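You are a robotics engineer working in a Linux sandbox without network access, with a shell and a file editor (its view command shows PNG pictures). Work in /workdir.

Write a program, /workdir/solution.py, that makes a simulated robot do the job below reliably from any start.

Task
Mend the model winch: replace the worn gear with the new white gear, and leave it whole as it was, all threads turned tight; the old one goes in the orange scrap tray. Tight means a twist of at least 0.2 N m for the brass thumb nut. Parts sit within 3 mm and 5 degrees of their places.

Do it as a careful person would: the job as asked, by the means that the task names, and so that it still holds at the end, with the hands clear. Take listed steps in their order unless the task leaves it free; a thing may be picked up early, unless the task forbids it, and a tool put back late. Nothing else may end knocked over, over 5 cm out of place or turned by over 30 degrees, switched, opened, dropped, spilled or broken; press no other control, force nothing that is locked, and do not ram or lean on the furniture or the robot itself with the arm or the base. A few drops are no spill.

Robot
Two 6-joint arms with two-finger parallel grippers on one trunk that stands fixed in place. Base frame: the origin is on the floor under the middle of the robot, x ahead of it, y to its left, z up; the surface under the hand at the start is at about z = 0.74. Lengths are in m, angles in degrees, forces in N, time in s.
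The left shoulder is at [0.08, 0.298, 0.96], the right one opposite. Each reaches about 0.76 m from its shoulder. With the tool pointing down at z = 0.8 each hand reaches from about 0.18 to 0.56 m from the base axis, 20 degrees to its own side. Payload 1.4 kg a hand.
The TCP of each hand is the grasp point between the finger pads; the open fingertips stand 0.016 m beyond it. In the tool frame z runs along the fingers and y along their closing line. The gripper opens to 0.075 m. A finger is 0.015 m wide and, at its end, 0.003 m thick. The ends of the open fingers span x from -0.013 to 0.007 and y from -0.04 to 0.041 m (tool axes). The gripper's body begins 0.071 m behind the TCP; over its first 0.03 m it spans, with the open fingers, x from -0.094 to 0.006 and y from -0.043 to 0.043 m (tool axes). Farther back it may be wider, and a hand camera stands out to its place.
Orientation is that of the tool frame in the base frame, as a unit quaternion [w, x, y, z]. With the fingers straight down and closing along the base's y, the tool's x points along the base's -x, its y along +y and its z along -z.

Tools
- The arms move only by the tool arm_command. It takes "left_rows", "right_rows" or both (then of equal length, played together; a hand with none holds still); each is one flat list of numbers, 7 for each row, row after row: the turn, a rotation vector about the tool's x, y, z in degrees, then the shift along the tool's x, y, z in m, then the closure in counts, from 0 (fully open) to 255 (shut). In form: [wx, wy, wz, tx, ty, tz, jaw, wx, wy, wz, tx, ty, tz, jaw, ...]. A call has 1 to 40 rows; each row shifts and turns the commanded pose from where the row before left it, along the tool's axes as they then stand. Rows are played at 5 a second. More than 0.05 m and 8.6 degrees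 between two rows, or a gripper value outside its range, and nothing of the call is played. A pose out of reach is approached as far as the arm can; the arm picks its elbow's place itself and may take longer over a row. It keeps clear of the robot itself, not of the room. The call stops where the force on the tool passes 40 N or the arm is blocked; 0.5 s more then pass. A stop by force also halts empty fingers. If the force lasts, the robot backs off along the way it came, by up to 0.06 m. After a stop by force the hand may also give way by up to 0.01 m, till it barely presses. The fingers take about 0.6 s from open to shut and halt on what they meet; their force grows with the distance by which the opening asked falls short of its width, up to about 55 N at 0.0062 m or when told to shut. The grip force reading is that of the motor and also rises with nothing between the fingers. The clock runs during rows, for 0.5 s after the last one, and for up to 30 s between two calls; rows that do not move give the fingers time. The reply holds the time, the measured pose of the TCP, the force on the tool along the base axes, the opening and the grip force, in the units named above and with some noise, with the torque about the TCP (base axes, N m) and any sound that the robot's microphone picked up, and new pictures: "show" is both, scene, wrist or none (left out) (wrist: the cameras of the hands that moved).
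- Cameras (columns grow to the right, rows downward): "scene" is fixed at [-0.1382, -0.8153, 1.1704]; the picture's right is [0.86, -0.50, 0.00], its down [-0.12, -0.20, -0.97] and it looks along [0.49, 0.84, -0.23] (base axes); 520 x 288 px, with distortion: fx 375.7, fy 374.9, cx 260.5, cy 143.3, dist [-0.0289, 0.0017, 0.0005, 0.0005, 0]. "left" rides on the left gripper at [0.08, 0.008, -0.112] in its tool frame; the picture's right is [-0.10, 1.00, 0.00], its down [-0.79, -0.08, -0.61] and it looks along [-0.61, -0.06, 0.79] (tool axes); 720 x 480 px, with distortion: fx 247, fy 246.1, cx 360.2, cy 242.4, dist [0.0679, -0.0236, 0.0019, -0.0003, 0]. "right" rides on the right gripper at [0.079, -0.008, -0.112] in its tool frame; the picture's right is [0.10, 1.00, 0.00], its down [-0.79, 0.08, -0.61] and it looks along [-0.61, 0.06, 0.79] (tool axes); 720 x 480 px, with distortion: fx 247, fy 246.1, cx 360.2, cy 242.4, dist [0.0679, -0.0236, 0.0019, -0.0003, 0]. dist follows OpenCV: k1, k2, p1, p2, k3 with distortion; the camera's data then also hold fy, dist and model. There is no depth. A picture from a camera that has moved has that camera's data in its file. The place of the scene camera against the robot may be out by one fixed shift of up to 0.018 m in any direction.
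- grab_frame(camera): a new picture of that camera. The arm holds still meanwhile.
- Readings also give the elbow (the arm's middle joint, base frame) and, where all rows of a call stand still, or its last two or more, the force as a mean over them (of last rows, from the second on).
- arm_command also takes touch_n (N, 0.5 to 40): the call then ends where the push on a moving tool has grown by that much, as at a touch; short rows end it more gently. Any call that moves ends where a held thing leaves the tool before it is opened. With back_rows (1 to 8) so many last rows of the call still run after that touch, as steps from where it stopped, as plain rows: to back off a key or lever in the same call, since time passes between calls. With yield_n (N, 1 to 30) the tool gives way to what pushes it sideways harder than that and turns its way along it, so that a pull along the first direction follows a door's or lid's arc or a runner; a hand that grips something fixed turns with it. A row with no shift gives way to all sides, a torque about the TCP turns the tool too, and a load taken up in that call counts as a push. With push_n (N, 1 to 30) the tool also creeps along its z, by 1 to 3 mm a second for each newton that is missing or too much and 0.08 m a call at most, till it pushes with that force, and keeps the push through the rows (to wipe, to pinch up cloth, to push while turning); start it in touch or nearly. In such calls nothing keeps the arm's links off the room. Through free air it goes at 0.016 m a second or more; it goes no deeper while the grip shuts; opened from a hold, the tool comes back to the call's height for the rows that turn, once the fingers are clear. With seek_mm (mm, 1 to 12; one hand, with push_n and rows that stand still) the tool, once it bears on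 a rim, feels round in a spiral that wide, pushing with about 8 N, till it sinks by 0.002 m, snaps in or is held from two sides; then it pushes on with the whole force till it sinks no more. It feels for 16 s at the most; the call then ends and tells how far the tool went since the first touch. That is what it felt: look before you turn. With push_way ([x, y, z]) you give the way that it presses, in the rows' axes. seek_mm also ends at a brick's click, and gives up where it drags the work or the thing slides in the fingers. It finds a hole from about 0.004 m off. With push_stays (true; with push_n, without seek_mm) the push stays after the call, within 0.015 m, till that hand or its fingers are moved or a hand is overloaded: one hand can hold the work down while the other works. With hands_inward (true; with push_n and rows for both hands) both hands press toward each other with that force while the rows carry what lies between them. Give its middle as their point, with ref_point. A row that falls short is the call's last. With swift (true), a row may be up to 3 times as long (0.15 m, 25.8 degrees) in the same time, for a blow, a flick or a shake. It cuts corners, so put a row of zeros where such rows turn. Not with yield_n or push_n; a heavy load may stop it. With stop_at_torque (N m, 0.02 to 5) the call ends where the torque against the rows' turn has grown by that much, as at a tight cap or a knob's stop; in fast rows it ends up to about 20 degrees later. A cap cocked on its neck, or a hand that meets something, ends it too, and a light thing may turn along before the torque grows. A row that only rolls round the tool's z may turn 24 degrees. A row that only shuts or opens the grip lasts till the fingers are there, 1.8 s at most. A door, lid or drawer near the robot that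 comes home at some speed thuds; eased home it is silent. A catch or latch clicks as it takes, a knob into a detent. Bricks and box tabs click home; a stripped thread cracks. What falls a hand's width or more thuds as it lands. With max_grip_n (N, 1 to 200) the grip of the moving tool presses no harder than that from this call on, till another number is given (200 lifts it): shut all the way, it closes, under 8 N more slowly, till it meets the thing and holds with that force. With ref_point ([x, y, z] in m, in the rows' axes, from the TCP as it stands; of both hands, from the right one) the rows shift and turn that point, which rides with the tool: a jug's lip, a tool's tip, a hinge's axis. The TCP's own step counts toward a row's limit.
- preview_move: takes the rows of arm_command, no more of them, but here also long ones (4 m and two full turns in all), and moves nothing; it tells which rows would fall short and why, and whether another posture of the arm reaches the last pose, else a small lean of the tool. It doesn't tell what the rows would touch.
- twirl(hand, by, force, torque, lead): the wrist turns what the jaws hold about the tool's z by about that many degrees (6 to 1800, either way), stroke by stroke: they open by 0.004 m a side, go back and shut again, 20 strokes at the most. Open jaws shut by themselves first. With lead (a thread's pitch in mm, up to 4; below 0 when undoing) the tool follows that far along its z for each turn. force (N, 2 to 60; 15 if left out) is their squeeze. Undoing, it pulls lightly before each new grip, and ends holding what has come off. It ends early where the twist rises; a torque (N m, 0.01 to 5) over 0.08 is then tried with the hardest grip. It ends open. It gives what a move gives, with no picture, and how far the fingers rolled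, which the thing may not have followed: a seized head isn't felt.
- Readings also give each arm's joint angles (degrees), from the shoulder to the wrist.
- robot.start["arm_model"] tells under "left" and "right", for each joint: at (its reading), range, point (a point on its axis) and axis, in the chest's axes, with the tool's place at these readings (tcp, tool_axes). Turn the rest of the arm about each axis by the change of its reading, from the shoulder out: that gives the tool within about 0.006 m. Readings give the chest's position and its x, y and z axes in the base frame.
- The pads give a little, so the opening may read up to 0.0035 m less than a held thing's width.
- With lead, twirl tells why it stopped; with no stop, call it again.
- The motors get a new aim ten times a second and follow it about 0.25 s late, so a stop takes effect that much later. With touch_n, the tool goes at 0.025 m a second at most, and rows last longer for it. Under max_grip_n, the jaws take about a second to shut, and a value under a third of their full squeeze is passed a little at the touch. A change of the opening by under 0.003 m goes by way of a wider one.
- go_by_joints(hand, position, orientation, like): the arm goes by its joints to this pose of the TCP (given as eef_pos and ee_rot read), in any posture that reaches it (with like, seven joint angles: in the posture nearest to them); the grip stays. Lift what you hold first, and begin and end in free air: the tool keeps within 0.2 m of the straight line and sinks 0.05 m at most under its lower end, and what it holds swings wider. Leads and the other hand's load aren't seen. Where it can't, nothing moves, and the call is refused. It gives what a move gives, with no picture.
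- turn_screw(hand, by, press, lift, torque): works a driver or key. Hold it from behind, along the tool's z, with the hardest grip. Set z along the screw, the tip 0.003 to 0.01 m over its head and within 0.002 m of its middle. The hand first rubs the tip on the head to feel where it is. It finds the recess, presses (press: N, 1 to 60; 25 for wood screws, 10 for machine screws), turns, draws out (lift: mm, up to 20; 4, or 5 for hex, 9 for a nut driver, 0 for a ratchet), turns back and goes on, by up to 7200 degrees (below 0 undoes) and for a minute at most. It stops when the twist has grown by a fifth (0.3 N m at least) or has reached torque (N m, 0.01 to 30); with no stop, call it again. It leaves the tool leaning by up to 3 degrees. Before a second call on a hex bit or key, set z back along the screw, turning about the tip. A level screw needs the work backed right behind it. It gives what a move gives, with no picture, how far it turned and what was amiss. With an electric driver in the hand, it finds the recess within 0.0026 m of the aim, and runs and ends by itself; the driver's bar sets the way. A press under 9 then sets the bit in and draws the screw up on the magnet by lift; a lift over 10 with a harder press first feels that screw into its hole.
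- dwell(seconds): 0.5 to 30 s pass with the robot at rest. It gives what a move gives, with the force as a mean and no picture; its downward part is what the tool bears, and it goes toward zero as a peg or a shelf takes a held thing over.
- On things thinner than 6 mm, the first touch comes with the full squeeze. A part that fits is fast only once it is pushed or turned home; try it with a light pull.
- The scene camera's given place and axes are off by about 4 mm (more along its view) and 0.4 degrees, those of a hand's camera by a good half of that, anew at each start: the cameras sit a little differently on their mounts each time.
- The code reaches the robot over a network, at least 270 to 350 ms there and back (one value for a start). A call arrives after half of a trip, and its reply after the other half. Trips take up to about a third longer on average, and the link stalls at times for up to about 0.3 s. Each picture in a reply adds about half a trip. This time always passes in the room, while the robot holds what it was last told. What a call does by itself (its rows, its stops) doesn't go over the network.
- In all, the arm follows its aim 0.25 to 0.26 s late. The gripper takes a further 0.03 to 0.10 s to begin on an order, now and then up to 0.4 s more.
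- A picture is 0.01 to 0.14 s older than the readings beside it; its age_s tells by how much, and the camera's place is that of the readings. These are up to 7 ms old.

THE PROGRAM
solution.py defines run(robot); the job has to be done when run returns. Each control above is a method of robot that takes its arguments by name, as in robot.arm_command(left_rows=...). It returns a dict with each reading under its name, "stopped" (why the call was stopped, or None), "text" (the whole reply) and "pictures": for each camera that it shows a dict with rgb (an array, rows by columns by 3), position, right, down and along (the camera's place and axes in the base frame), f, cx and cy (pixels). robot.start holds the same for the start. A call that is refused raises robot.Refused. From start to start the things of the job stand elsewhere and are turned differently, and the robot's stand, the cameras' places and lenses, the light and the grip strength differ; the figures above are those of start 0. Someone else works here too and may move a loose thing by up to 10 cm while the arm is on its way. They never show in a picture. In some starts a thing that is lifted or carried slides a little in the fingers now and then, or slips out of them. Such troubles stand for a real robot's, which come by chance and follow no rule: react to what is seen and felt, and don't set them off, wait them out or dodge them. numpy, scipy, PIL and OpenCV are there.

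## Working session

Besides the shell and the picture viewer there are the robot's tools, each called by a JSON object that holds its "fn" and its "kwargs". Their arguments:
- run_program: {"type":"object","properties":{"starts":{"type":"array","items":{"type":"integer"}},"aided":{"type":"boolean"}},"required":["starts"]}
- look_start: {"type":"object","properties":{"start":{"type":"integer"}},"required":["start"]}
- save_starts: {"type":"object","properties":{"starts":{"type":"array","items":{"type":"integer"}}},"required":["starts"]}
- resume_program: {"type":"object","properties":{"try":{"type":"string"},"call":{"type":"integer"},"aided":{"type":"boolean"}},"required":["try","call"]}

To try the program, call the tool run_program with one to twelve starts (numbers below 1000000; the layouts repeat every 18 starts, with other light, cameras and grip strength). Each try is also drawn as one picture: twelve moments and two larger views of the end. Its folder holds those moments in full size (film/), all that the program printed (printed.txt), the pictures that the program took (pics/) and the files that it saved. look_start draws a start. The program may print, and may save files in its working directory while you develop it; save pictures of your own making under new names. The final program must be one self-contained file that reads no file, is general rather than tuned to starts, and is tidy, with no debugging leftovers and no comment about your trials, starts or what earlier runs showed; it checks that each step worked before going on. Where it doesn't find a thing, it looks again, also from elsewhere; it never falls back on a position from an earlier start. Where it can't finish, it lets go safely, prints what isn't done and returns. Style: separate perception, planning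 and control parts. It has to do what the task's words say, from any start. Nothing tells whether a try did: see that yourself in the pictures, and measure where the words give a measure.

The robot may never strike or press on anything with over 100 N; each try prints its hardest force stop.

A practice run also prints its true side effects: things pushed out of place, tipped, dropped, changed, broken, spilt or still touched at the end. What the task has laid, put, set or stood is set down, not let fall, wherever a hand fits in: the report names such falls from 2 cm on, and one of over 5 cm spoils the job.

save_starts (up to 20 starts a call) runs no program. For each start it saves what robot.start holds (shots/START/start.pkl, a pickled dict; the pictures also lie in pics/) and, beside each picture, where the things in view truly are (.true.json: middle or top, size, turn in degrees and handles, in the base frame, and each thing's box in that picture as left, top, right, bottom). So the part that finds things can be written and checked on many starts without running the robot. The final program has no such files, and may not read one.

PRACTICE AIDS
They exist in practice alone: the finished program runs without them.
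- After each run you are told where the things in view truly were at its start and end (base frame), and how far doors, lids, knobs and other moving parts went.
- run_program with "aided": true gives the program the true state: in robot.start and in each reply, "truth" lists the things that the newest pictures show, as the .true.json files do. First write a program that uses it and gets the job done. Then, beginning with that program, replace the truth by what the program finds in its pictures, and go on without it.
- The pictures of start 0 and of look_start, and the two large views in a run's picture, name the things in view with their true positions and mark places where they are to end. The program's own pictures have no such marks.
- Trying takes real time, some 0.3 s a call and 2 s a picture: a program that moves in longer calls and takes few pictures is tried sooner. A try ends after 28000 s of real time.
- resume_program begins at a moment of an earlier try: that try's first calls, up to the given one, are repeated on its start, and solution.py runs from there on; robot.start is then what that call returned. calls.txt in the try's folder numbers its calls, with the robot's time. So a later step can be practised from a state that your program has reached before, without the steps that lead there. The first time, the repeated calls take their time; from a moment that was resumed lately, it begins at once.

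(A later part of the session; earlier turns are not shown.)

```bash
cd /workdir; cat src/c_winch.py src/c_xparts.py
```

```text
# ======================================================================================
# Perception: the winch and its board
# ======================================================================================

BOARD_HEIGHT = 0.753
BOARD_CENTRE, BOARD_HALF = np.array([-40, 0]) * MM, np.array([140, 280]) * MM
HOUSING_HALF, HOUSING_TOP = np.array([35.1, 75]) * MM, 22.1 * MM
RAIL_X, RAIL_Y, RAIL_HALF, RAIL_TOP = -115.2 * MM, 45.2 * MM, np.array([22.4, 4.5]) * MM, 7 * MM
STUD_Y, STUD_TOP, AXLE_Y, AXLE_TOP = 62 * MM, 86 * MM, 16.5 * MM, 72 * MM
GEAR_SEAT, BAR_SEAT, NUT_SEAT = 24 * MM, 66 * MM, 74 * MM
THREAD_PITCH, THREAD_LENGTH = 1 * MM, 6 * MM

HOUSING_SOLID = Solid((0, 0), HOUSING_HALF - 2 * MM, 2 * MM, 0, HOUSING_TOP - 0.5 * MM)
FRAME_SOLIDS = ([Solid((0, 45 * MM), 0, 9.5 * MM, HOUSING_TOP, 34 * MM)]
                + [Solid((0, s * STUD_Y), 0, 6.5 * MM, HOUSING_TOP, BAR_SEAT) for s in (-1, 1)]
                + [Solid((0, s * STUD_Y), 0, 3 * MM, BAR_SEAT, STUD_TOP) for s in (-1, 1)]
                + [Solid((0, s * AXLE_Y), 0, 3 * MM, HOUSING_TOP, AXLE_TOP) for s in (-1, 1)])
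CRADLE_SOLID = Solid((0, 0), HOUSING_HALF + 13 * MM, 0, 0, 6 * MM)
RAIL_SOLIDS = [Solid((RAIL_X, s * RAIL_Y), RAIL_HALF, 0, 0, RAIL_TOP) for s in (-1, 1)]


def off_board(points):
    """How far points lie beyond the board's edge; below zero on the board."""
    return (np.abs(points[..., :2] - BOARD_CENTRE) - BOARD_HALF).max(-1)


def housing_edges(eye):
    rim = upright_outline(eye, (0, 0), HOUSING_HALF, 0, HOUSING_TOP, GREEN, 0.25, 3 * MM, 6 * MM, 2 * MM)
    screws = [Edges.ring(np.array([a * 28.05, b * 68.25, 22.8]) * MM, 2.5 * MM, NOT_GREEN, 0.15, 10, fine=True)
              for a in (-1, 1) for b in (-1, 1)]
    motor = [Edges.line(np.array([*start, 23.2]) * MM, np.array([*end, 23.2]) * MM, outward, BLUE, 0.25, 2.5 * MM)
             for start, end, outward in (((-29.1, 37), (-29.1, 53), -X), ((-27, 35), (-8, 35), -Y),
                                         ((-27, 55.1), (-8, 55.1), Y))]
    return Edges.join([side for side in rim if side.point[0, 2] > 10 * MM] + screws + motor)


def board_edges(eye):
    sides = upright_outline(eye, BOARD_CENTRE, BOARD_HALF, -12 * MM, 0, WOOD, 0.22, 10 * MM, 10 * MM)
    label = upright_outline(eye, (-170.6 * MM, 0), (6.5 * MM, 55.3 * MM), 0, 0, PAPER, 0.15, 6 * MM, 2 * MM, fine=True)
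    sides += [label[0], label[2], label[3]]
    for side in (-1, 1):
        sides += upright_outline(eye, (RAIL_X, side * RAIL_Y), RAIL_HALF, 0, 5.3 * MM, BROWN, 0.08,
                                 4 * MM, 2 * MM, weight=0.4, fine=True)
        sides += upright_outline(eye, (-41.9 * MM, side * 53.3 * MM), (6 * MM, 14.65 * MM), 0, 4.4 * MM, BROWN, 0.08,
                                 4 * MM, 3 * MM, weight=0.4, fine=True)[1:]
    edges = Edges.join(sides)
    return edges.only(in_sight(edges.point, eye, [HOUSING_SOLID]))


def locate_camera(picture, guess, housing, solids, reaches):
    """The camera's pose in the board frame, refined from a guess, and the fit that gave it."""
    about = pose(guess[:3, 3] + 0.13 * guess[:3, 2])

    def model(eye):
        eye = apply(about, eye)
        edges = Edges.join([housing_edges(eye).moved(housing), board_edges(eye)])
        return edges.only(in_sight(edges.point, eye, solids)).moved(inverse(about))

    doubt = [0.15 * reaches[0]] * 3 + [0.6 * reaches[0] * MM] * 3
    fit = fit_edges(picture, model, inverse(guess) @ about, doubt, reaches)
    return about @ inverse(fit.in_camera), fit


def locate_housing(picture, housing, solids):
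    """The housing's pose on the board: it has a little play in its cradle."""
    def model(eye):
        edges = housing_edges(eye)
        return edges.only(in_sight(edges.point, eye, solids))

    fit = fit_edges(picture, model, inverse(picture.camera) @ housing,
                    [1e-3, 1e-3, 0.5, 0.7 * MM, 0.7 * MM, 1e-3 * MM], (3, 2))
    found = upright(picture.camera @ fit.in_camera)
    return found if fit.matched > 40 and fit.share > 0.6 and pose_distance(found, np.eye(4)) < 5 * MM else housing


def plan_view(picture, camera, height, xs, ys):
    """The picture's colours on a level plane, and where that plane is seen."""
    points = np.stack([*np.meshgrid(xs, ys, indexing="ij"), np.full((len(xs), len(ys)), height)], -1)
    pixels = picture.project(apply(inverse(camera), points))
    return picture.colours(pixels), picture.shows(pixels)


def board_guesses(picture, camera):
    """Likely poses of the board frame in the base frame: a green housing on a wooden board."""
    cell = 6 * MM
    xs, ys = np.arange(-0.25, 1.2, cell), np.arange(-0.95, 0.95, cell)
    colours, seen = plan_view(picture, camera, BOARD_HEIGHT, xs, ys)
    logs = np.log(colours + 12)
    wood = seen * np.where(logs[..., 0] - logs[..., 2] > 0.2, 1.0, -1.0)
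    green = seen * (logs[..., 1] - np.maximum(logs[..., 0], logs[..., 2]) > 0.2)
    span = np.arange(-58, 59) * cell
    around = grid(span, span).reshape(len(span), len(span), 2)
    guesses = []
    for yaw in range(0, 360, 6):
        local = around @ turn(Z, yaw)[:2, :2]
        beyond = off_board(local)
        housing = (np.abs(local) < HOUSING_HALF + 10 * MM).all(-1)
        board = ((beyond < 0) & ~housing) * 1.0 - ((beyond > 0) & (beyond < 40 * MM))
        score = (cv2.matchTemplate(wood.astype(np.float32), board.astype(np.float32), cv2.TM_CCORR)
                 + 8 * cv2.matchTemplate(green.astype(np.float32), housing.astype(np.float32), cv2.TM_CCORR))
        i, j = np.unravel_index(score.argmax(), score.shape)
        guesses.append((score[i, j], pose((xs[i + 58], ys[j + 58], BOARD_HEIGHT), turn(Z, yaw))))
    return [p for _, p in sorted(guesses, key=lambda g: -g[0])[:5]]


# ======================================================================================
# Perception: the loose parts
# ======================================================================================

BORE = 3 * MM


class Part:
    """A loose thing. Its frame has its origin in the middle of its foot; place is that frame, if known."""

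    half, radius, height = np.zeros(2), 0.0, 0.0
    hue = None
    turns = (0,)      # turns to try when its edges are sought
    round = True
    width = 0.0       # between the pads
    tip_height = 0.0  # of the fingertips over its foot
    pin_top = 0.0     # height of the pins that it goes onto
    pins = (0.0,)     # where these enter it, along its y
    least_share = 0.5

    def __init__(self, name, home=None):
        self.name, self.home, self.place = name, home, home
        self.mounted, self.seen = home is not None, False

    def solids(self):
        return [Solid((0, 0), self.half, self.radius, 0, self.height)]

    def likeness(self, hues, light):
        return hues == list(HUES).index(self.hue)

    def outline(self):
        """Height, half size and corner radius of the face that stands out most from above."""
        return 0.7 * self.height, self.half, self.radius


class Nut(Part):
    radius, height, hue = 13 * MM, 14 * MM, "brass"
    width, tip_height, pin_top = 26 * MM, 3.5 * MM, STUD_TOP
    least_share = 0.3

    def edges(self, eye):
        top, foot = (Edges.ring(Z * z, 12.8 * MM, BRASS, 0.15, 48) for z in (self.height, 0))
        near = (top.outward * (eye - top.point)).sum(1) > 0
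        either = [Edges.ring(Z * self.height, 12.8 * MM, c, 0.12, 48, weight=0.5, fine=True).only(near)
                  for c in (DARK, BRIGHT)]
        return Edges.join([top.only(~near), foot.only(near)] + either)


class Gear(Part):
    radius, height, hue = 22.5 * MM, 24 * MM, "pale"
    turns = np.arange(6) * 360 / 28 / 6
    width, tip_height, pin_top = 17.4 * MM, 13 * MM, AXLE_TOP
    contrast = WHITE

    def solids(self):
        return [Solid((0, 0), 0, self.radius, 0, 10 * MM), Solid((0, 0), 0, 10 * MM, 10 * MM, self.height)]

    def outline(self):
        return 8 * MM, self.half, self.radius

    def edges(self, eye):
        teeth = Edges.teeth(10 * MM, 19.5 * MM, 22.6 * MM, 28, self.contrast, 0.12)
        bore = Edges.ring(Z * self.height, BORE, DARK, 0.15, 10)
        return Edges.join([teeth.only(in_sight(teeth.point, eye, self.solids()[1:])), bore])


class WornGear(Gear):
    hue, contrast, least_share = "wood", (1, 0, 0, -9, 9), 0.35

    def likeness(self, hues, light):
        return super().likeness(hues, light) & (light < 0.62)


class Drum(Part):
    radius, height, hue = 25.5 * MM, 41 * MM, "red"
    turns = np.arange(6) * 360 / 32 / 6
    width, tip_height, pin_top = 47 * MM, 11 * MM, AXLE_TOP

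    def solids(self):
        return [Solid((0, 0), 0, 12 * MM, 0, 12 * MM), Solid((0, 0), 0, self.radius, 12 * MM, 22 * MM),
                Solid((0, 0), 0, 13 * MM, 22 * MM, 38 * MM), Solid((0, 0), 0, 17 * MM, 38 * MM, self.height)]

    def outline(self):
        return 24 * MM, self.half, self.radius

    def edges(self, eye):
        teeth = Edges.teeth(21.5 * MM, 22.4 * MM, 25.5 * MM, 32, LIT_RED, 0.08)
        flange = Edges.ring(Z * self.height, 17 * MM, RED, 0.2, 48)
        behind = eye + (flange.point - eye) * (eye[2] - 21 * MM) / (eye[2] - self.height)
        clear = np.hypot(*behind[:, :2].T) > self.radius + 1 * MM
        bore = Edges.ring(Z * self.height, BORE, NOT_RED, 0.15, 14, weight=2.0)
        return Edges.join([teeth.only(in_sight(teeth.point, eye, self.solids()[2:])), flange.only(clear), bore])


class Bar(Part):
    half, height, hue = np.array([14, 74]) * MM, 8 * MM, "pale"
    turns, round = np.arange(-6, 6.1), False
    width, tip_height, pin_top, pins = 28 * MM, 0.5 * MM, STUD_TOP, (-STUD_Y, STUD_Y)

    def edges(self, eye):
        sides = upright_outline(eye, (0, 0), self.half, 0, self.height, STEEL, 0.1, 4 * MM, 2 * MM)
        holes = [Edges.ring(np.array([0, y, self.height]), BORE, NOT_WHITE, 0.15, 12, weight=1.5)
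                 for y in (-STUD_Y, -AXLE_Y, AXLE_Y, STUD_Y)]
        return Edges.join([side for side in sides if side.point[0, 2] > 0] + holes)


class Tray(Part):
    half, radius, height, hue = np.array([48, 38]) * MM, 2 * MM, 20 * MM, "orange"
    turns, round = np.arange(-8, 8.1, 2), False
    floor, least_share = 4 * MM, 0.4

    def solids(self):
        return ([Solid((s * 47.5 * MM, 0), (2.5 * MM, 40 * MM), 0, 0, self.height) for s in (-1, 1)]
                + [Solid((0, s * 37.5 * MM), (50 * MM, 2.5 * MM), 0, 0, self.height) for s in (-1, 1)])

    def edges(self, eye):
        return Edges.join(upright_outline(eye, (0, 0), self.half + self.radius, 0, self.height,
                                          ORANGE, 0.2, 5 * MM, 6 * MM))


CELL = 3 * MM
SHARP_SIGHT = 0.3
NEARBY = np.linspace(-7.5, 7.5, 21) * MM


def spot(picture, part, solids):
    """Rough places on or beside the board where the picture shows something like the part, best first."""
    height, half, radius = part.outline()
    xs, ys = (np.arange(c - h - 0.13, c + h + 0.13, CELL) for c, h in zip(BOARD_CENTRE, BOARD_HALF))
    points = grid(xs, ys, [height]).reshape(len(xs), len(ys), 3)
    pixels = picture.pixels(points)
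    hidden = np.zeros(picture.covered.shape, np.uint8)
    for solid in solids:
        cv2.fillConvexPoly(hidden, cv2.convexHull(np.round(picture.pixels(solid.corners(1 * MM))).astype(np.int32)), 1)
    at = np.clip(np.round(pixels).astype(int), 0, picture.size - 1)
    seen = picture.shows(pixels) & (hidden[at[..., 1], at[..., 0]] == 0)
    seen &= unit(picture.camera[:3, 3] - points)[..., 2] > 0.4
    logs = np.log(picture.colours(pixels) + 12)
    hues = np.linalg.norm(-np.diff(logs)[..., None, :] - np.array(list(HUES.values())), axis=-1).argmin(-1)
    wood = seen & (hues == 0)
    if wood.sum() < 50:
        return []
    like = (part.likeness(hues, np.exp(logs.mean(-1) - np.median(logs.mean(-1)[wood]))) & seen).astype(np.float32)
    span = CELL * np.arange(-(n := int((np.hypot(*half) + radius) / CELL) + 5), n + 1)
    around = grid(span, span).reshape(len(span), len(span), 2)
    scores, yaws = [], [0] if part.round else np.arange(0, 180, 6)
    for yaw in yaws:
        beyond = np.abs(around @ turn(Z, yaw)[:2, :2]) - half
        beyond = np.linalg.norm(np.maximum(beyond, 0), axis=-1) + np.minimum(beyond.max(-1), 0) - radius
        score = 0
        for sign, region in ((1, beyond < 0), (-1, (beyond > 3 * MM) & (beyond < 12 * MM))):
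            kernel = (region / region.sum()).astype(np.float32)
            share, alike = (cv2.filter2D(m, -1, kernel, borderType=cv2.BORDER_CONSTANT) for m in (seen.astype(np.float32), like))
            score = score + sign * alike / np.maximum(share, 0.7 if sign > 0 else 0.3)
        scores.append(score)
    best, found = np.max(scores, 0), []
    while best.max() > 0.45 and len(found) < 3:
        i, j = np.unravel_index(best.argmax(), best.shape)
        found.append(pose((xs[i], ys[j], 0), turn(Z, yaws[np.argmax(np.array(scores)[:, i, j])])))
        best[np.hypot(points[..., 0] - xs[i], points[..., 1] - ys[j]) < radius + half.max() + 10 * MM] = 0
    return found


def match_part(picture, part, guesses, shifts, doubt, solids):
    """The part's pose, from the best of the guesses and shifts (in its own axes), and how many edges bear it out."""
    solids = [solid.moved(inverse(guesses[0])) for solid in solids]
    starts = [inverse(picture.camera) @ guess for guess in guesses]

    def model(eye):
        edges = part.edges(eye)
        return edges.only(in_sight(edges.point, eye, solids))

    fit = fit_edges(picture, model, search_edges(picture, model, starts, shifts), doubt, (2, 2, 2))
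    return picture.camera @ fit.in_camera if fit.share > part.least_share and fit.matched >= 15 else None, fit.matched


def measure_standing(picture, part, guess, solids):
    """Match a part that stands upright near the guess, at the height of the guess."""
    guesses = [upright(guess) @ pose(rotation=turn(Z, yaw)) for yaw in part.turns]
    return match_part(picture, part, guesses, grid(NEARBY, NEARBY, [0]), [0.2, 0.2, 2, 2 * MM, 2 * MM, 0.15 * MM], solids)


def measure_on_pin(picture, part, guess, solids):
    """Match a part that may have moved from the guess only along its own axis."""
    guesses = [guess @ pose(rotation=turn(Z, yaw)) for yaw in (part.turns if part.round else [0])]
    return match_part(picture, part, guesses, grid([0], [0], NEARBY), [0.2, 0.2, 2, 0.15 * MM, 0.15 * MM, 2 * MM], solids)


def measure_held(picture, part, guess, tool):
    """The pose of a part in the fingers: the guess, unless it has plainly slid or swung about the pads."""
    found, matched = measure_on_pin(picture, part, guess, [])
    guesses = [turned_about(guess, apply(tool, Z * 10 * MM), tool[:3, 1], swing) @ pose(rotation=turn(Z, yaw))
               for swing in np.arange(-18, 18.1, 3) for yaw in (part.turns if part.round else [0])]
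    shifts = grid(NEARBY[::2], [0], NEARBY[::2]) @ tool[:3, :3].T @ guess[:3, :3]
    other, more = match_part(picture, part, guesses, shifts, [2, 2, 2, 1.5 * MM, 1.5 * MM, 1.5 * MM], [])
    if more > 1.25 * matched + 3:
        found = other
    marks = grid([0], part.pins, [0, part.height])
    return guess if found is None or np.abs(apply(found, marks) - apply(guess, marks)).max() < 0.8 * MM else found


class Scene:
    """What is known about the things on the board."""

    def __init__(self):
        self.housing = np.eye(4)
        self.nuts = [Nut(f"{end} thumb nut", pose((0, side * STUD_Y, NUT_SEAT)))
                     for end, side in (("first", 1), ("second", -1))]
        self.bar = Bar("bearing bar", pose((0, 0, BAR_SEAT)))
        self.drum = Drum("drum", pose((0, -AXLE_Y, GEAR_SEAT)))
        self.worn = WornGear("worn gear", pose((0, AXLE_Y, GEAR_SEAT)))
        self.white, self.tray = Gear("white gear"), Tray("scrap tray")
        self.white.home = self.worn.home
        self.parts = [*self.nuts, self.bar, self.drum, self.worn, self.white, self.tray]

    def seat(self, part, height=None):
        """A part's place on its pins: home, or with its foot at that height."""
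        return raised(self.housing @ part.home, 0 if height is None else height - part.home[2, 3])

    def standing(self, without=None):
        """The solids of the winch's frame and of all parts whose place is known."""
        return FRAME_SOLIDS + [solid.moved(part.place) for part in self.parts
                               if part.place is not None and part is not without for solid in part.solids()]

    def obstacles(self, without=None):
        return [HOUSING_SOLID, CRADLE_SOLID, *RAIL_SOLIDS, *self.standing(without)]

    def locate(self, picture, guess, ladders=((5, 3, 2, 2), (14, 9, 5, 3, 2, 2), (28, 20, 14, 9, 5, 3, 2, 2))):
        """Set the picture's camera from what it shows of winch and board. Tells whether that worked."""
        solids = self.standing()
        for reaches in ladders:
            camera, fit = locate_camera(picture, guess, self.housing, solids, reaches)
            if fit.share > 0.6 and fit.matched > 40:
                picture.camera = camera
                self.housing = locate_housing(picture, self.housing, solids)
                for part in self.parts:
                    if part.mounted:
                        part.place = self.seat(part, part.place[2, 3])
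                return True
        picture.camera = guess
        return False

    def discover(self, picture, camera_in_base):
        """As locate, but with no more to go by than the camera's rough pose in the base frame."""
        found = [locate_camera(picture, inverse(board) @ camera_in_base, self.housing, self.standing(),
                               (30, 24, 16, 10, 6, 3, 2, 2)) for board in board_guesses(picture, camera_in_base)]
        camera, fit = max(found, key=lambda f: f[1].matched)
        return fit.matched > 70 and self.locate(picture, camera, [(3, 2, 2)])

    def leads(self, picture, part):
        """Rough places where the picture may show a loose part."""
        return spot(picture, part, [HOUSING_SOLID] + self.standing(without=part))

    def measure(self, picture, part, guess=None):
        """Set a part's place if the picture shows it, close by, near the guess or its last place. Tells whether so."""
        guess, found = part.place if guess is None else guess, None
        if guess is not None and np.linalg.norm((picture.camera - guess)[:3, 3]) < SHARP_SIGHT:
            solids = [HOUSING_SOLID] + self.standing(without=part)
            found, _ = (measure_on_pin if part.mounted else measure_standing)(picture, part, guess, solids)
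        part.seen = found is not None
        if part.seen:
            part.place = self.seat(part, found[2, 3]) if part.mounted else raised(upright(found), (guess - found)[2, 3])
        return part.seen

    def sight(self, picture, part):
        """As measure, but anywhere in the picture."""
        return self.measure(picture, part) or any(self.measure(picture, part, lead) for lead in self.leads(picture, part))
```

```bash
cd /workdir; cat src/d_plan.py src/e_arm.py
```

```text
# ======================================================================================
# Planning: reach, grips, free places and ways
# ======================================================================================

class Chain:
    """The joints of one arm, in the base frame as the motors read it. Works on stacks of postures."""

    MARGINS = np.array([5, 5, 24, 3, 10, 5])
    COMFORT = np.array([20, 20, 55, 10, 30, 25])

    def __init__(self, start, hand):
        model = start["arm_model"][hand]
        chest = pose(start["chest position"], np.array(start["chest axes"], float).T)
        self.used = np.flatnonzero(np.linalg.norm(model["axis"], axis=1) > 0.5)
        self.rest = np.array(model["at"], float)[self.used]
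        self.range = np.array(model["range"], float)[self.used]
        self.points = apply(chest, np.array(model["point"])[self.used])
        self.axes = unit(np.array(model["axis"], float)[self.used]) @ chest[:3, :3].T
        self.tool = chest @ pose(model["tcp"], Rotation.from_matrix(np.array(model["tool_axes"]).T).as_matrix())
        self.wrist = apply(inverse(self.tool), self.points[-1])

    def forward(self, angles):
        """The tool's poses, and their turn (degrees) and shift for a degree of each joint."""
        moved, axes, points = np.tile(np.eye(4), (len(angles), 1, 1)), [], []
        for axis, point, change in zip(self.axes, self.points, (angles - self.rest).T):
            axes.append(moved[:, :3, :3] @ axis)
            points.append(moved[:, :3, :3] @ point + moved[:, :3, 3])
            joint = np.tile(np.eye(4), (len(angles), 1, 1))
            joint[:, :3, :3] = turn(change[:, None] * axis, 1)
            joint[:, :3, 3] = point - joint[:, :3, :3] @ point
            moved = moved @ joint
        tools = moved @ self.tool
        slopes = np.concatenate([axes, np.radians(np.cross(axes, tools[:, :3, 3] - points))], -1)
        return tools, slopes.transpose(1, 2, 0)

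    def solve(self, targets):
        """Joint angles for each pose, and the strain of each posture: 0 at ease, infinite out of reach."""
        targets = np.asarray(targets)
        angles = np.tile(self.rest, (len(targets), 1))
        scale = np.array([1, 1, 1, 300, 300, 300])
        for _ in range(18):
            tools, slopes = self.forward(angles)
            miss = scale * np.hstack([turn_of(targets[:, :3, :3] @ tools[:, :3, :3].transpose(0, 2, 1)),
                                      targets[:, :3, 3] - tools[:, :3, 3]])
            if np.abs(miss).max() < 0.01:
                break
            slopes = (slopes * scale[:, None]).transpose(0, 2, 1)
            step = np.linalg.solve(slopes @ slopes.transpose(0, 2, 1) + 1e-3 * np.eye(6), slopes @ miss[..., None])[..., 0]
            angles = angles + step * np.minimum(1, 30 / (np.abs(step).max(1, keepdims=True) + 1e-9))
            angles[:, 2] = np.maximum(angles[:, 2], self.range[2, 0] + 8)
        angles = wrapped(angles)
        room = np.minimum(angles - self.range[:, 0], self.range[:, 1] - angles)
        strain = (np.maximum((self.COMFORT - room) / (self.COMFORT - self.MARGINS), 0) ** 2).sum(1)
        return angles, np.where((room > self.MARGINS).all(1) & (np.abs(miss).max(1) < 0.3), strain, np.inf)


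PINCH = np.array([-1, 0, 16]) * MM
TILTS = (0, 8, 16, 24, 32, 40)
YAWS = np.arange(0, 360, 10)


def gripper_points(gap):
    """Points on the fingers, the gripper's body and the camera, in the tool frame."""
    points = []
    for z in np.arange(16, -61, -4):
        back = np.interp(-z, [-16, 50], [-7, -94])
        thick = np.interp(-z, [-16, 8, 16, 45, 60], [2.5, 7, 10, 21, 25])
        points += [(x, side * (gap / MM / 2 + y), z) for x in np.linspace(back, 7, int((7 - back) / 7) + 2)
                   for y in np.linspace(0, thick, int(thick / 8) + 2) for side in (-1, 1)]
    body = grid(np.linspace(-94, 7, 14), np.linspace(-50, 50, 14), [-62])
    camera = grid(np.linspace(55, 110, 6), np.linspace(-30, 30, 7), [-90])
    return np.vstack([points, body, camera]) * MM


def opening_for(part):
    return part.width + 19 * MM


def pinch_pose(point, yaw, tilt):
    """The tool with its fingertips no lower than the point, leaning back by tilt about their closing line."""
    rotation = turn(Z, yaw) @ turn(Y, -tilt) @ POINTING_DOWN
    return pose(point + 7 * MM * np.sin(np.radians(tilt)) * Z - rotation @ PINCH, rotation)


def grip_on(part, tilt):
    """The tool's pose in the frame of a part that it grips."""
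    return pinch_pose(part.tip_height * Z, 90, tilt)


def holding(part, place, grip, like):
    """The tool's pose that holds a part at a place; turned like the given pose if the part is round."""
    tool = place @ grip
    return turned_about(tool, place[:3, 3], Z, yaw_of(like @ inverse(tool))) if part.round else tool


def above(tool, solids, load=None):
    """The tool raised, where need be, so that fingertips and load (points in its frame) pass over the solids."""
    points = apply(tool, FINGERTIPS if load is None else np.vstack([FINGERTIPS, load]))
    lift = (np.clip(off_board(points), 45 * MM, 120 * MM) - points[:, 2]).max()
    for solid in solids:
        level = np.c_[points[:, :2], np.full(len(points), solid.top)]
        beyond = np.maximum(solid.distance(level) - 40 * MM, 0)
        lift = max(lift, (solid.top + 14 * MM - beyond - points[:, 2]).max())
    return raised(tool, max(lift, 0))


FINGERTIPS = grid([-7, 7], [-35, 0, 35], [16]) * MM


def load_points(part, grip):
    return apply(inverse(grip), np.vstack([solid.corners() for solid in part.solids()]))


def best_stance(arm, scene, part, place, grip, turns):
    """The cost and the tool's pose for holding the part at a place, turned by one of turns; or (inf, None)."""
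    solids = scene.obstacles(without=part)
    tools = [place @ pose(rotation=turn(Z, angle)) @ grip for angle in turns]
    lift = (above(tools[0], solids, load_points(part, grip)) - tools[0])[2, 3]
    angles, strain = arm.postures(tools + [raised(tool, lift) for tool in tools])
    costs = strain.reshape(2, -1).max(0) + 0.002 * np.abs(angles[:len(tools), -1])
    points = np.vstack([gripper_points(gap) for gap in (part.width, opening_for(part))])
    best = np.inf, None
    for k in np.argsort(costs):
        if costs[k] >= best[0]:
            break
        shape = apply(tools[k], points)
        lowest = shape[:, 2].min()
        room = min([solid.distance(shape).min() for solid in solids if solid.top > lowest + 1 * MM] + [1])
        beyond_board = max(0, shape[:, 0].max() - BOARD_CENTRE[0] - BOARD_HALF[0])
        cost = costs[k] + 2 * max(0, 1 - room / (12 * MM)) ** 2 + (beyond_board / (60 * MM)) ** 2
        if room > 3 * MM and cost < best[0]:
            best = cost, tools[k]
    return best


def plan_release(arm, scene, part, grip, places):
    """The cost, the place and the tool's pose for the best of the places, which come in order of liking."""
    best = np.inf, None, None
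    for rank, place in enumerate(places):
        if 0.15 * rank < best[0]:
            cost, tool = best_stance(arm, scene, part, place, grip, YAWS if part.round else [0])
            if cost + 0.15 * rank < best[0]:
                best = cost + 0.15 * rank, place, tool
    return best


def plan_grip(arms, scene, part, places):
    """The arm and the tool's pose for taking the part so that it can go to one of the places; or None."""
    best, choice = np.inf, None
    for tilt in TILTS:
        for arm in arms:
            for side in [0] if part.round else [0, 180]:
                effort = (tilt / 25) ** 2 + (0.3 if arm.parked else 0)
                if effort >= best:
                    continue
                grip = pose(rotation=turn(Z, side)) @ grip_on(part, tilt)
                cost, tool = best_stance(arm, scene, part, part.place, grip, YAWS if part.round else [0])
                if effort + cost < best:
                    cost += effort + plan_release(arm, scene, part, grip, places)[0]
                    if cost < best:
                        best, choice = cost, (arm, tool)
    return choice


def plan_strokes(arms, nut_place):
    """The arm, its tilt and the range of yaws for turning a nut; or None."""
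    yaws = np.arange(0, 360, 5)
    best, choice = 0, None
    for arm in arms:
        for tilt in TILTS[:-1]:
            tools = [pinch_pose(nut_place[:3, 3] + height * Z, yaw, tilt) for height in (0, 15 * MM) for yaw in yaws]
            angles, strain = arm.postures(tools)
            usable = np.isfinite(strain).reshape(2, -1).all(0)
            for first in np.flatnonzero(usable & ~np.roll(usable, 1)):
                run = (first + np.arange(np.argmin(np.roll(usable, -first)))) % len(yaws)
                span = 5 * (len(run) - 1)
                worth = span - 1.5 * tilt - 40 * strain[run].mean() - (10 if arm.parked else 0)
                if span >= 40 and worth + 100 > best:
                    best, choice = worth + 100, (arm, tilt, yaws[first], yaws[first] + span)
    return choice


def plan_view_of(arms, scene, point):
    """The arm and a tool pose from which its camera sees the point well; or two Nones."""
    best, choice = np.inf, (None, None)
    for arm in arms:
        toward = unit((point - arm.shoulder())[:2])
        for back, tilt, aside in grid([0, 0.05, 0.1], [0, 15, 30], [-40, 0, 40]):
            yaw = np.degrees(np.arctan2(toward[1], toward[0])) + aside
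            tool = pinch_pose(np.array([*(point[:2] - back * toward), 0.08]), yaw, tilt)
            tool = above(tool, scene.obstacles(without=arm.part), arm.load())
            cost = 10 * back + tilt / 40 + abs(aside) / 200 + (0.5 if arm.parked else 0)
            if cost < best and (cost := cost + arm.postures([tool])[1][0]) < best:
                best, choice = cost, (arm, tool)
    return choice


def room_at(part, centres, solids):
    """How far the part's outline, set at each of the centres, stays from the solids."""
    spine = np.outer(np.linspace(-1, 1, 1 if part.round else 11) * part.half[1], Y)
    points = (np.c_[centres, np.zeros(len(centres))][:, None] + spine).reshape(-1, 3)
    room = np.min([solid.distance(points + solid.top * Z) for solid in solids], 0)
    return room.reshape(len(centres), -1).min(1) - part.radius - part.half[0]


def free_places(scene, part, count=8):
    """Places on the board to lay a part aside, the handiest first."""
    places, solids = [], scene.obstacles(without=part)
    rails = np.array([[RAIL_X, 0]])
    if part is scene.bar:
        if room_at(part, rails, scene.standing(without=part))[0] > 12 * MM:
            places.append(pose((RAIL_X, 0, RAIL_TOP)))
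    elif scene.bar.mounted:
        solids = solids + [solid.moved(free_places(scene, scene.bar)[0]) for solid in scene.bar.solids()]
    inset = BOARD_HALF - part.half - part.radius - 20 * MM
    centres = BOARD_CENTRE + grid(*(np.arange(-h, h, 8 * MM) for h in inset))
    room = room_at(part, centres, solids)
    cost = np.linalg.norm(centres - part.home[:2, 3], axis=1) + np.maximum(centres[:, 0] + 60 * MM, 0)
    cost = np.where(room > 14 * MM, cost + 4 * np.maximum(30 * MM - room, 0), np.inf)
    while len(places) < count and np.isfinite(cost.min()):
        centre = centres[cost.argmin()]
        places.append(pose((*centre, 0)))
        cost[np.linalg.norm(centres - centre, axis=1) < 45 * MM] = np.inf
    return places


def tray_places(scene):
    return [scene.tray.place @ pose((x, 0, scene.tray.floor)) for x in (0, -12 * MM, 12 * MM)]


def wiggled(tool, radius, part):
    """Poses that circle about the tool's pose, with a little twist, and end on it."""
    angles = np.linspace(0, 2 * np.pi, 11) if radius else []
    twist = (2.0 if part.round else 0.4) * radius / MM
    return [shifted(turned_about(tool, tool[:3, 3], Z, twist * np.sin(2 * a)), radius * np.array([np.cos(a), np.sin(a), 0]))
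            for a in angles] + [tool]


def plan_way(arm, scene, target):
    """Poses from where the tool is to above the target: up, then by the joints' shortest way over all things."""
    solids, load = scene.obstacles(without=arm.part), arm.load()

    def clear(tool):
        return raised(above(raised(tool, -arm.errors.doubt(tool)), solids, load), arm.errors.doubt(tool))

    ends = [clear(arm.planned), clear(target)]
    first, last = arm.chain.solve([arm.errors.reading_for(end) for end in ends])[0]
    count = int(max(np.linalg.norm((ends[1] - ends[0])[:3, 3]) / 0.025, np.abs(last - first).max() / 7)) + 1
    between = arm.chain.forward(np.linspace(first, last, count + 1)[1:-1])[0] if count > 1 else []
    return [ends[0]] + [clear(arm.errors.true_for(tool)) for tool in between] + [ends[1]]


# ======================================================================================
# Control: one arm
# ======================================================================================

FULL_GAP = 75 * MM
MOST_LEAD = np.array([5, 5, 5, 12 * MM, 12 * MM, 12 * MM])
# Tolerances: sideways, in height, and in degrees.
ROUGH, FINE, EXACT = np.array([(2 * MM, 2.5 * MM, 3), (1 * MM, 1.2 * MM, 2), (0.45 * MM, 0.8 * MM, 1.2)])


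class Trouble(Exception):
    """A step could not be finished."""


class ErrorMap:
    """Relates a hand's readings to its true poses, by blending what pictures have shown."""

    def __init__(self, wrist):
        self.wrist = np.r_[wrist, 1]
        self.reads, self.trues = np.zeros((2, 0, 4, 4))
        self.heading = np.eye(3)

    def learn(self, read, true):
        kept = pose_distance(self.trues, true) > 25 * MM
        self.reads, self.trues = (np.concatenate([old[kept][-30:], [new]])
                                  for old, new in ((self.reads, read), (self.trues, true)))
        reads, trues = ((poses @ self.wrist)[:, :2] for poses in (self.reads, self.trues))
        moments = (reads - reads.mean(0)).T @ (trues - trues.mean(0))
        self.heading = turn(Z, yaw_of(moments + 0.005 * (read[:3, :3] @ true[:3, :3].T)[:2, :2]))

    def convert(self, given, sources, targets, heading):
        weights = (pose_distance(sources, given) + 5 * MM) ** -3
        weights[-1] *= 3
        weights /= weights.sum()
        wrists = (targets @ self.wrist)[:, :3] + ((given - sources) @ self.wrist)[:, :3] @ heading.T
        u, _, v = np.linalg.svd(np.einsum("n,nij,nkj->ik", weights, targets[:, :3, :3], sources[:, :3, :3]))
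        rotation = u @ v @ given[:3, :3]
        return pose(weights @ wrists - rotation @ self.wrist[:3], rotation)

    def doubt(self, true):
        return min(0.07 * pose_distance(self.trues, true).min(), 20 * MM)

    def reading_for(self, true):
        return self.convert(true, self.trues, self.reads, self.heading)

    def true_for(self, reading):
        return self.convert(reading, self.reads, self.trues, self.heading.T)


class Arm:
    """Moves one hand to true poses in the board frame."""

    def __init__(self, robot, hand):
        self.robot, self.hand = robot, hand
        self.reply = robot.start
        self.chain = Chain(robot.start, hand)
        self.errors = ErrorMap(self.chain.wrist)
        self.mount = None                # the camera's pose on the tool
        self.aim = self.read             # the commanded pose
        self.goal = None                 # the true pose that it is meant to give
        self.sag = np.zeros(6)           # by what the command has to lead the reading everywhere
        self.trim = np.zeros(6)          # and by what more, against friction, just here
        self.jaw = 0
        self.parked = False
        self.part, self.grip = None, None   # what it holds, and the tool's pose in that part's frame

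    @property
    def read(self):
        return read_pose(self.reply, self.hand)

    @property
    def tool(self):
        return self.errors.true_for(self.read)

    @property
    def planned(self):
        return self.tool if self.goal is None else self.goal

    @property
    def gap(self):
        return self.reply[self.hand + "_finger_gap"]

    def pull(self):
        """The force with which the tool is held down."""
        return -self.reply[self.hand + "_ft_force"][2]

    def twist(self):
        """The torque on the tool about the upright."""
        return self.reply[self.hand + "_ft_torque"][2]

    def load(self):
        return None if self.part is None else load_points(self.part, self.grip)

    def shoulder(self):
        return self.errors.true_for(pose(self.chain.points[0], self.read[:3, :3]))[:3, 3]

    def postures(self, tools):
        return self.chain.solve([self.errors.reading_for(tool) for tool in tools])

    def rows_through(self, aims, longest):
        rows, at = [], self.aim
        for aim in aims:
            for step in steps_between(at, aim, longest * 0.045, longest * 8.5):
                local = inverse(at) @ step
                rows.append([*turn_of(local[:3, :3]), *local[:3, 3], self.jaw])
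                at = step
        return rows

    def play(self, aims, gap=None, rest=0, show=False, **options):
        """Set the jaws, then lead the command through the aims. Tells whether nothing stopped it."""
        if gap is not None:
            self.jaw = float(np.clip(255 * (1 - gap / FULL_GAP), 0, 255))
        still = [[0, 0, 0, 0, 0, 0, self.jaw]]
        rows = still * (gap is not None) + self.rows_through(aims, 3 if options.get("swift") else 1) + still * rest
        stopped = short = False
        while rows and not stopped:
            flat, rows = [float(x) for row in rows[:40] for x in row], rows[40:]
            shown = {"show": "wrist"} if show and not rows else {}
            self.reply = self.robot.arm_command(**{self.hand + "_rows": flat}, **shown, **options)
            stopped, short = bool(self.reply["stopped"]), short or "out of reach" in self.reply["text"]
        if stopped or short:
            self.aim, self.goal, self.trim = self.read, None, np.zeros(6)
        elif aims:
            self.aim = aims[-1]
        if self.part is not None and aims:
            if stopped:
                self.play([], gap=0, rest=2)
            if not self.grips(self.part):
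                raise Trouble(f"the {self.let_go().name} slipped out of the fingers")
        return not stopped

    def grips(self, part):
        return abs(self.gap + 1 * MM - part.width) < 5 * MM

    def let_go(self):
        """Note that the hand is empty. Gives the part that it held."""
        part, self.part = self.part, None
        part.place = upright(self.tool @ inverse(self.grip))
        return part

    def move(self, *targets, step=0.03, swing=8.0, **how):
        """Go straight through the true poses."""
        aims, at = [], self.planned
        for target in targets:
            for there in steps_between(at, target, step, swing):
                self.trim = self.trim * np.exp(-pose_distance(at, there) / (40 * MM))
                aims.append(offset_by(self.errors.reading_for(there), self.sag + self.trim))
                at = there
        self.goal = at
        return self.play(aims, **how)

    def correct(self, goal, gain=0.9, **how):
        """Lead the command on by what the free hand still lacks to a true pose nearby."""
        self.goal, wanted = goal, self.errors.reading_for(goal)
        self.sag += 0.15 * (offset_between(self.read, self.aim) - self.sag)
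        lead = offset_between(wanted, offset_by(self.aim, gain * offset_between(self.read, wanted)))
        lead = np.clip(lead, -MOST_LEAD, MOST_LEAD)
        self.trim = lead - self.sag
        return self.play([offset_by(wanted, lead)], **how)

    def misses(self, goal):
        """How far the fingertips, or the held part's holes, are off: sideways, in height, and in degrees."""
        points = [PINCH] if self.part is None else apply(inverse(self.grip), np.outer(self.part.pins, Y))
        tool = self.tool
        miss = apply(goal, points) - apply(tool, points)
        return np.array([np.hypot(*miss[:, :2].T).max(), np.abs(miss[:, 2]).max(),
                         np.linalg.norm(offset_between(tool, goal)[:3])])

    def near(self, goal, tolerance):
        return (self.misses(goal) < tolerance).all()

    def lean(self, depth, **how):
        """Drop all corrections and aim that far under where the tool is."""
        self.trim = np.zeros(6)
        return self.move(raised(self.tool, -depth), **how)

    def settle(self, goal, tolerance, tries=5):
        """Correct until the readings agree with a true pose nearby; more firmly while the joints stick."""
        gain = 0.9
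        for _ in range(tries):
            before = (self.misses(goal) / tolerance).max()
            if before < 0.8 or not self.correct(goal, gain):
                break
            stuck = 0.7 < (self.misses(goal) / tolerance).max() / before < 1.1
            gain = min(1.4 * gain, 1.8) if stuck else 0.9

    def picture(self):
        if self.hand not in self.reply.get("pictures", {}):
            self.reply = {**self.reply, **self.robot.grab_frame(camera=self.hand)}
        picture = Picture(self.reply, self.hand)
        if self.mount is not None:
            cover_gripper(picture, self.mount)
        return picture
```

```bash
cd /workdir; cat src/f_skills.py src/g_job.py
```

```text
# ======================================================================================
# Control: looking, carrying and fitting
# ======================================================================================

CARRY_GRIP = 30
PARKING = {"left": (0.2, 0.4, 1.0), "right": (0.2, -0.4, 1.0)}
LOOKOUTS = ((0.30, 0.16, 0), (0.33, 0.16, -35), (0.33, 0.22, 35))
SWEEP = np.array([(65, -30, 0), (65, 110, 0), (-60, 170, 0), (-100, 0, 0), (-60, -170, 0), (65, -150, 0),
                  (-160, -90, 0), (-160, 90, 0), (0, 270, 0), (0, -270, 0)]) * MM


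class Worker:
    """Works on the scene with one arm at a time."""

    def __init__(self, robot):
        self.scene = Scene()
        self.arms = [Arm(robot, hand) for hand in HANDS]
        self.views = {}

    def get_bearings(self):
        """Find the cameras' seats on the hands, then the board; from other places if need be."""
        for lookout in (None, *LOOKOUTS):
            board = None
            for arm, side in zip(self.arms, (1, -1)):
                if lookout is not None:
                    x, y, yaw = lookout
                    arm.play([pose((x, side * y, 1.0), turn(Z, side * yaw) @ POINTING_DOWN)], gap=FULL_GAP, rest=1)
                arm.mount, share = find_mount(arm.picture())
                picture = arm.picture()
                if share > 0.5 and self.scene.discover(picture, arm.read @ arm.mount):
                    self.learn(arm, picture)
                    board = arm.read @ inverse(arm.tool)
            if board is not None:
                for arm in self.arms:
                    if arm.hand not in self.views:
                        arm.errors.learn(arm.read, inverse(board) @ arm.read)
                return
        raise Trouble("the winch is not in sight")

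    def learn(self, arm, picture):
        arm.errors.learn(arm.read, picture.camera @ inverse(arm.mount))
        self.views[arm.hand] = picture

    def look(self, arm):
        """Take a picture and learn from it where the hand and its load truly are."""
        picture, part = arm.picture(), arm.part
        if part is not None:
            part.place = arm.tool @ inverse(arm.grip)
        if self.scene.locate(picture, arm.tool @ arm.mount):
            self.learn(arm, picture)
        if part is not None:
            tool = picture.camera @ inverse(arm.mount)
            part.place = measure_held(picture, part, tool @ inverse(arm.grip), tool)
            arm.grip = inverse(part.place) @ tool
        return picture

    def find(self, part):
        """Look for a loose part: where it was, where pictures hint at it, then all over the board and beside it."""
        arms = [arm for arm in self.arms if arm.part is not None] or self.arms
        points = [(1, point) for point in SWEEP] + ([] if part.place is None else [(-1, part.place[:3, 3])])
        pictures, followed = list(self.views.values()), []
        while points and len(followed) < 20:
            leads = [lead[:3, 3] for picture in pictures for lead in self.scene.leads(picture, part)]
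            points = sorted(points + [(2 * (off_board(lead) > 0), lead) for lead in leads], key=lambda entry: entry[0])
            point, pictures = points.pop(0)[1], []
            if all(np.linalg.norm(point - other) > 25 * MM for other in followed):
                followed.append(point)
                arm, tool = plan_view_of(arms, self.scene, point)
                if arm is not None:
                    pictures = [self.travel(arm, tool, gap=FULL_GAP if arm.part is None else None)]
                    if self.scene.sight(pictures[0], part):
                        return
        raise Trouble(f"the {part.name} is not to be found")

    def cross(self, arm, target, **how):
        """Rise clear of all things and go over them to above the target."""
        start, *way = plan_way(arm, self.scene, target)
        if start[2, 3] > arm.tool[2, 3] + 2 * MM:
            arm.move(start, step=0.012)
            arm.settle(start, 2 * ROUGH, tries=2)
        if not arm.move(*way, **how):
            raise Trouble(f"the {arm.hand} arm was stopped on its way")

    def park(self, arm):
        if not arm.parked:
            self.cross(arm, arm.errors.true_for(pose(PARKING[arm.hand], POINTING_DOWN)))
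            arm.parked = True

    def travel(self, arm, target, gap=None):
        """Go to above the target, with the other arm out of the way, and look."""
        for other in self.arms:
            if other is not arm:
                self.park(other)
        arm.parked = False
        self.cross(arm, target, gap=gap, rest=1, show=True)
        return self.look(arm)

    def align(self, arm, goal, tolerance, watch=None):
        """Bring the tool to goal(), which may change with each picture. Tells whether it got near enough."""
        if arm.goal is None or pose_distance(arm.goal, goal()) > 5 * MM:
            arm.move(goal(), step=0.012)
        for _ in range(4):
            arm.settle(goal(), tolerance)
            picture = self.look(arm)
            if watch is not None:
                self.scene.measure(picture, watch)
            if arm.near(goal(), tolerance):
                break
        return arm.near(goal(), 2 * tolerance)

    def reach_for(self, part, places):
        """Bring open fingers round a part, so that it can go to one of the places. Gives the arm."""
        for _ in range(5):
            plan = plan_grip(self.arms, self.scene, part, places)
            if plan is None:
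                raise Trouble(f"the {part.name} is out of reach")
            arm, stance = plan
            expected, grip = part.place, inverse(part.place) @ stance

            def at(lift):
                return lambda: raised(holding(part, part.place, grip, stance), lift)

            picture = self.travel(arm, stance, gap=opening_for(part))
            if not part.mounted and not self.scene.sight(picture, part):
                self.find(part)
            elif np.linalg.norm((part.place - expected)[:3, 3]) < 6 * MM:
                hovering = self.align(arm, at(part.height - part.tip_height + 6 * MM), ROUGH, part)
                if hovering and (part.seen or part.mounted):
                    arm.move(at(2 * MM)(), step=0.008)
                    if self.align(arm, at(0), FINE, part):
                        return arm
        raise Trouble(f"the fingers do not get round the {part.name}")

    def take(self, part, places):
        """Grip a part and lift it, off its pins if it is on any. Gives the arm."""
        arm = self.reach_for(part, places)
        arm.play([], gap=0, max_grip_n=CARRY_GRIP)
        if not arm.grips(part):
            raise Trouble(f"the fingers missed the {part.name}")
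        arm.lean(3 * MM, rest=1, show=True)
        self.scene.measure(self.look(arm), part)
        start = arm.tool
        arm.part, arm.grip = part, inverse(part.place) @ start
        mounted, part.mounted = part.mounted, False
        if mounted:
            arm.move(raised(start, 12 * MM), step=0.004, rest=2)
            if arm.pull() > 4:
                arm.move(start, step=0.004)
                self.open_up(arm).mounted = True
                raise Trouble(f"the {part.name} does not come off")
        top = raised(start, (part.pin_top - part.place[2, 3] if mounted else 0) + 14 * MM)
        arm.move(top, step=0.006)
        arm.settle(top, 2 * ROUGH, tries=3)
        self.look(arm)
        return arm

    def lower(self, arm, goal, wiggles):
        """Lower the held part to goal() with a light push, wiggling it if it hangs. Tells whether it got there."""
        arm.move(raised(goal(), -2 * MM), step=0.004, rest=1)
        for push, wiggle in zip((4 * MM, 5.5 * MM, 7 * MM, 7 * MM), (0, *wiggles, None)):
            if arm.tool[2, 3] < goal()[2, 3] + 1.5 * MM or wiggle is None:
                self.look(arm)
                if arm.tool[2, 3] < goal()[2, 3] + 1.2 * MM:
                    return True
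            if wiggle is not None:
                arm.move(*wiggled(raised(goal(), -push), wiggle, arm.part), rest=1)
        return False

    def open_up(self, arm):
        """Ease off, open the fingers and draw them up off the part. Gives the part."""
        arm.lean(0)
        here, part = arm.tool, arm.let_go()
        arm.play([], gap=opening_for(part))
        arm.move(raised(here, part.height - part.tip_height + 14 * MM), step=0.008, rest=1, show=True)
        return part

    def set_down(self, arm, places):
        """Carry the held part to one of places() and set it down there."""
        part = arm.part
        _, place, stance = plan_release(arm, self.scene, part, arm.grip, places())
        if stance is None:
            raise Trouble(f"no place for the {part.name} is in reach")

        def at(lift):
            return lambda: raised(holding(part, place, arm.grip, stance), lift)

        self.travel(arm, stance)
        self.align(arm, at(24 * MM), ROUGH)
        if not self.lower(arm, at(0), (0, 0)):
            raise Trouble(f"the {part.name} does not get down")
        self.open_up(arm)
        part.place[2, 3] = place[2, 3]
        if not self.scene.measure(self.look(arm), part):
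            self.find(part)

    def thread(self, arm, height):
        """Lead the held part onto its pins and down until its foot is at that height."""
        part = arm.part
        stance = plan_release(arm, self.scene, part, arm.grip, [self.scene.seat(part, height)])[2]
        if stance is None:
            raise Trouble(f"the place of the {part.name} is out of reach")

        def at(foot):
            return lambda: holding(part, self.scene.seat(part, foot), arm.grip, stance)

        self.travel(arm, stance)
        for _ in range(4):
            self.align(arm, at(part.pin_top + 7 * MM), ROUGH)
            self.align(arm, at(part.pin_top + 2 * MM), EXACT)
            if self.lower(arm, at(part.pin_top - 4 * MM), (3 * MM, 4.5 * MM)):
                break
            if self.scene.measure(self.look(arm), part, raised(part.place, part.pin_top - part.place[2, 3])):
                arm.grip = inverse(part.place) @ arm.tool
        else:
            raise Trouble(f"the {part.name} does not go onto its pins")
        if not self.lower(arm, at(height), (2 * MM, 3 * MM)):
            raise Trouble(f"the {part.name} hangs on its pins")
        self.open_up(arm)
        part.mounted, part.place = True, self.scene.seat(part, height)
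        if not self.scene.measure(self.look(arm), part) or abs(part.place[2, 3] - height) > 2 * MM:
            raise Trouble(f"the {part.name} does not sit right")


class NutTurner:
    """Turns a nut about its stud, stroke by stroke. way is 1 to undo it and -1 to do it up."""

    def __init__(self, worker, nut, way):
        plan = plan_strokes(worker.arms, nut.place)
        if plan is None:
            raise Trouble(f"the {nut.name} is out of reach")
        self.worker, self.nut, self.way = worker, nut, way
        self.arm, self.tilt, *ends = plan
        self.first, self.last = ends[::way]
        self.yaw, self.turns = self.first, 0.0
        self.pace = 14 if self.tilt == 0 else 8
        worker.travel(self.arm, self.at(self.first), gap=opening_for(nut))
        worker.align(self.arm, lambda: self.at(self.first, nut.height), ROUGH, nut)

    @property
    def rise(self):
        return self.nut.place[2, 3] - NUT_SEAT

    def at(self, yaw, lift=0.0):
        return pinch_pose(self.nut.place[:3, 3] + (self.nut.tip_height + lift) * Z, yaw, self.tilt)

    def arc(self, yaw, pace):
        return np.linspace(self.yaw, yaw, int(abs(yaw - self.yaw) / pace) + 2)[1:]

    def wind_back(self):
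        """Open the fingers, go back to the start of a stroke, and see how high the nut stands."""
        if self.yaw != self.first:
            self.arm.move(*(self.at(yaw, 4 * MM) for yaw in self.arc(self.first, 1.5 * self.pace)),
                          gap=opening_for(self.nut), swing=25, swift=True)
        self.yaw = self.first
        if not self.worker.align(self.arm, lambda: self.at(self.first), 1.5 * FINE, self.nut):
            raise Trouble(f"the fingers do not get round the {self.nut.name}")

    def stroke(self, grip, push=0.0, pace=None, **stops):
        """Grip and turn. Tells whether the stroke went through to its end."""
        start, pace = self.yaw, pace or self.pace
        done = self.arm.move(*(self.at(yaw, (yaw - start) / 360 * THREAD_PITCH - push) for yaw in self.arc(self.last, pace)),
                             gap=0, max_grip_n=grip, swing=25, swift=pace > 8, **stops)
        if not self.arm.grips(self.nut):
            raise Trouble(f"the fingers slid off the {self.nut.name}")
        middle = (self.first + self.last) / 2
        self.yaw = middle + wrapped(yaw_of(self.arm.tool @ pose(rotation=POINTING_DOWN)) - middle)
        self.turns += abs(self.yaw - start) / 360
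        rise = np.clip(self.rise + (self.yaw - start) / 360 * THREAD_PITCH, 0, THREAD_LENGTH)
        self.nut.place = self.worker.scene.seat(self.nut, NUT_SEAT + rise)
        return done

    def leave(self):
        self.arm.move(self.at(self.yaw, self.nut.height + 10 * MM), gap=opening_for(self.nut), step=0.008)


# ======================================================================================
# The job
# ======================================================================================

LIGHT_GRIP, HARD_GRIP = 14, 40
SNUG_TWIST, TIGHT_TWIST = 0.1, 0.3


def lay_aside(worker, part):
    if part.mounted or part.place is None:
        worker.set_down(worker.take(part, free_places(worker.scene, part)), lambda: free_places(worker.scene, part))


def unscrew(worker, nut):
    turner = NutTurner(worker, nut, 1)
    turner.wind_back()
    needed = (THREAD_LENGTH - turner.rise) / THREAD_PITCH + 0.5
    while turner.turns < needed or turner.rise < THREAD_LENGTH - 1 * MM:
        if turner.turns > 12:
            raise Trouble(f"the {nut.name} does not rise")
        turner.stroke(HARD_GRIP)
        turner.wind_back()
    turner.leave()


def take_off_nut(worker, nut):
    if nut.mounted:
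        unscrew(worker, nut)
    lay_aside(worker, nut)


def scrap(worker, gear):
    scene = worker.scene
    worker.set_down(worker.take(gear, tray_places(scene)), lambda: tray_places(scene))


def fit(worker, part, height=None):
    height = part.home[2, 3] if height is None else height
    worker.thread(worker.take(part, [worker.scene.seat(part, height)]), height)


def screw_down(worker, nut):
    turner = NutTurner(worker, nut, -1)
    while True:
        turner.wind_back()
        if turner.turns > 12:
            raise Trouble(f"the {nut.name} does not go down")
        if not turner.stroke(LIGHT_GRIP, push=2 * MM, stop_at_torque=SNUG_TWIST) and turner.rise < 1.5 * MM:
            break
    turner.wind_back()
    turner.stroke(HARD_GRIP, pace=1.5, stop_at_torque=TIGHT_TWIST)
    turner.leave()


def put_on_nut(worker, nut):
    if not nut.mounted:
        fit(worker, nut, NUT_SEAT + THREAD_LENGTH)
    screw_down(worker, nut)


def steps_of(scene):
    return [("find the {}", Worker.find, scene.white), ("find the {}", Worker.find, scene.tray),
            *(("take off the {}", take_off_nut, nut) for nut in scene.nuts),
            ("lift off the {}", lay_aside, scene.bar), ("lift off the {}", lay_aside, scene.drum),
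            ("put the {} in the tray", scrap, scene.worn),
            *(("fit the {}", fit, part) for part in (scene.white, scene.drum, scene.bar)),
            *(("screw the {} tight", put_on_nut, nut) for nut in scene.nuts)]


def run(robot):
    worker = Worker(robot)
    steps = steps_of(worker.scene)
    try:
        worker.get_bearings()
        while steps:
            _, step, part = steps[0]
            step(worker, part)
            steps.pop(0)
        print("Done: the winch is whole, with the white gear in it, and the worn gear lies in the tray.")
    except Trouble as trouble:
        print(f"Stopped: {trouble}. Not done:", "; ".join(words.format(part.name) for words, _, part in steps))
        return
    for arm in worker.arms:
        worker.park(arm)
```

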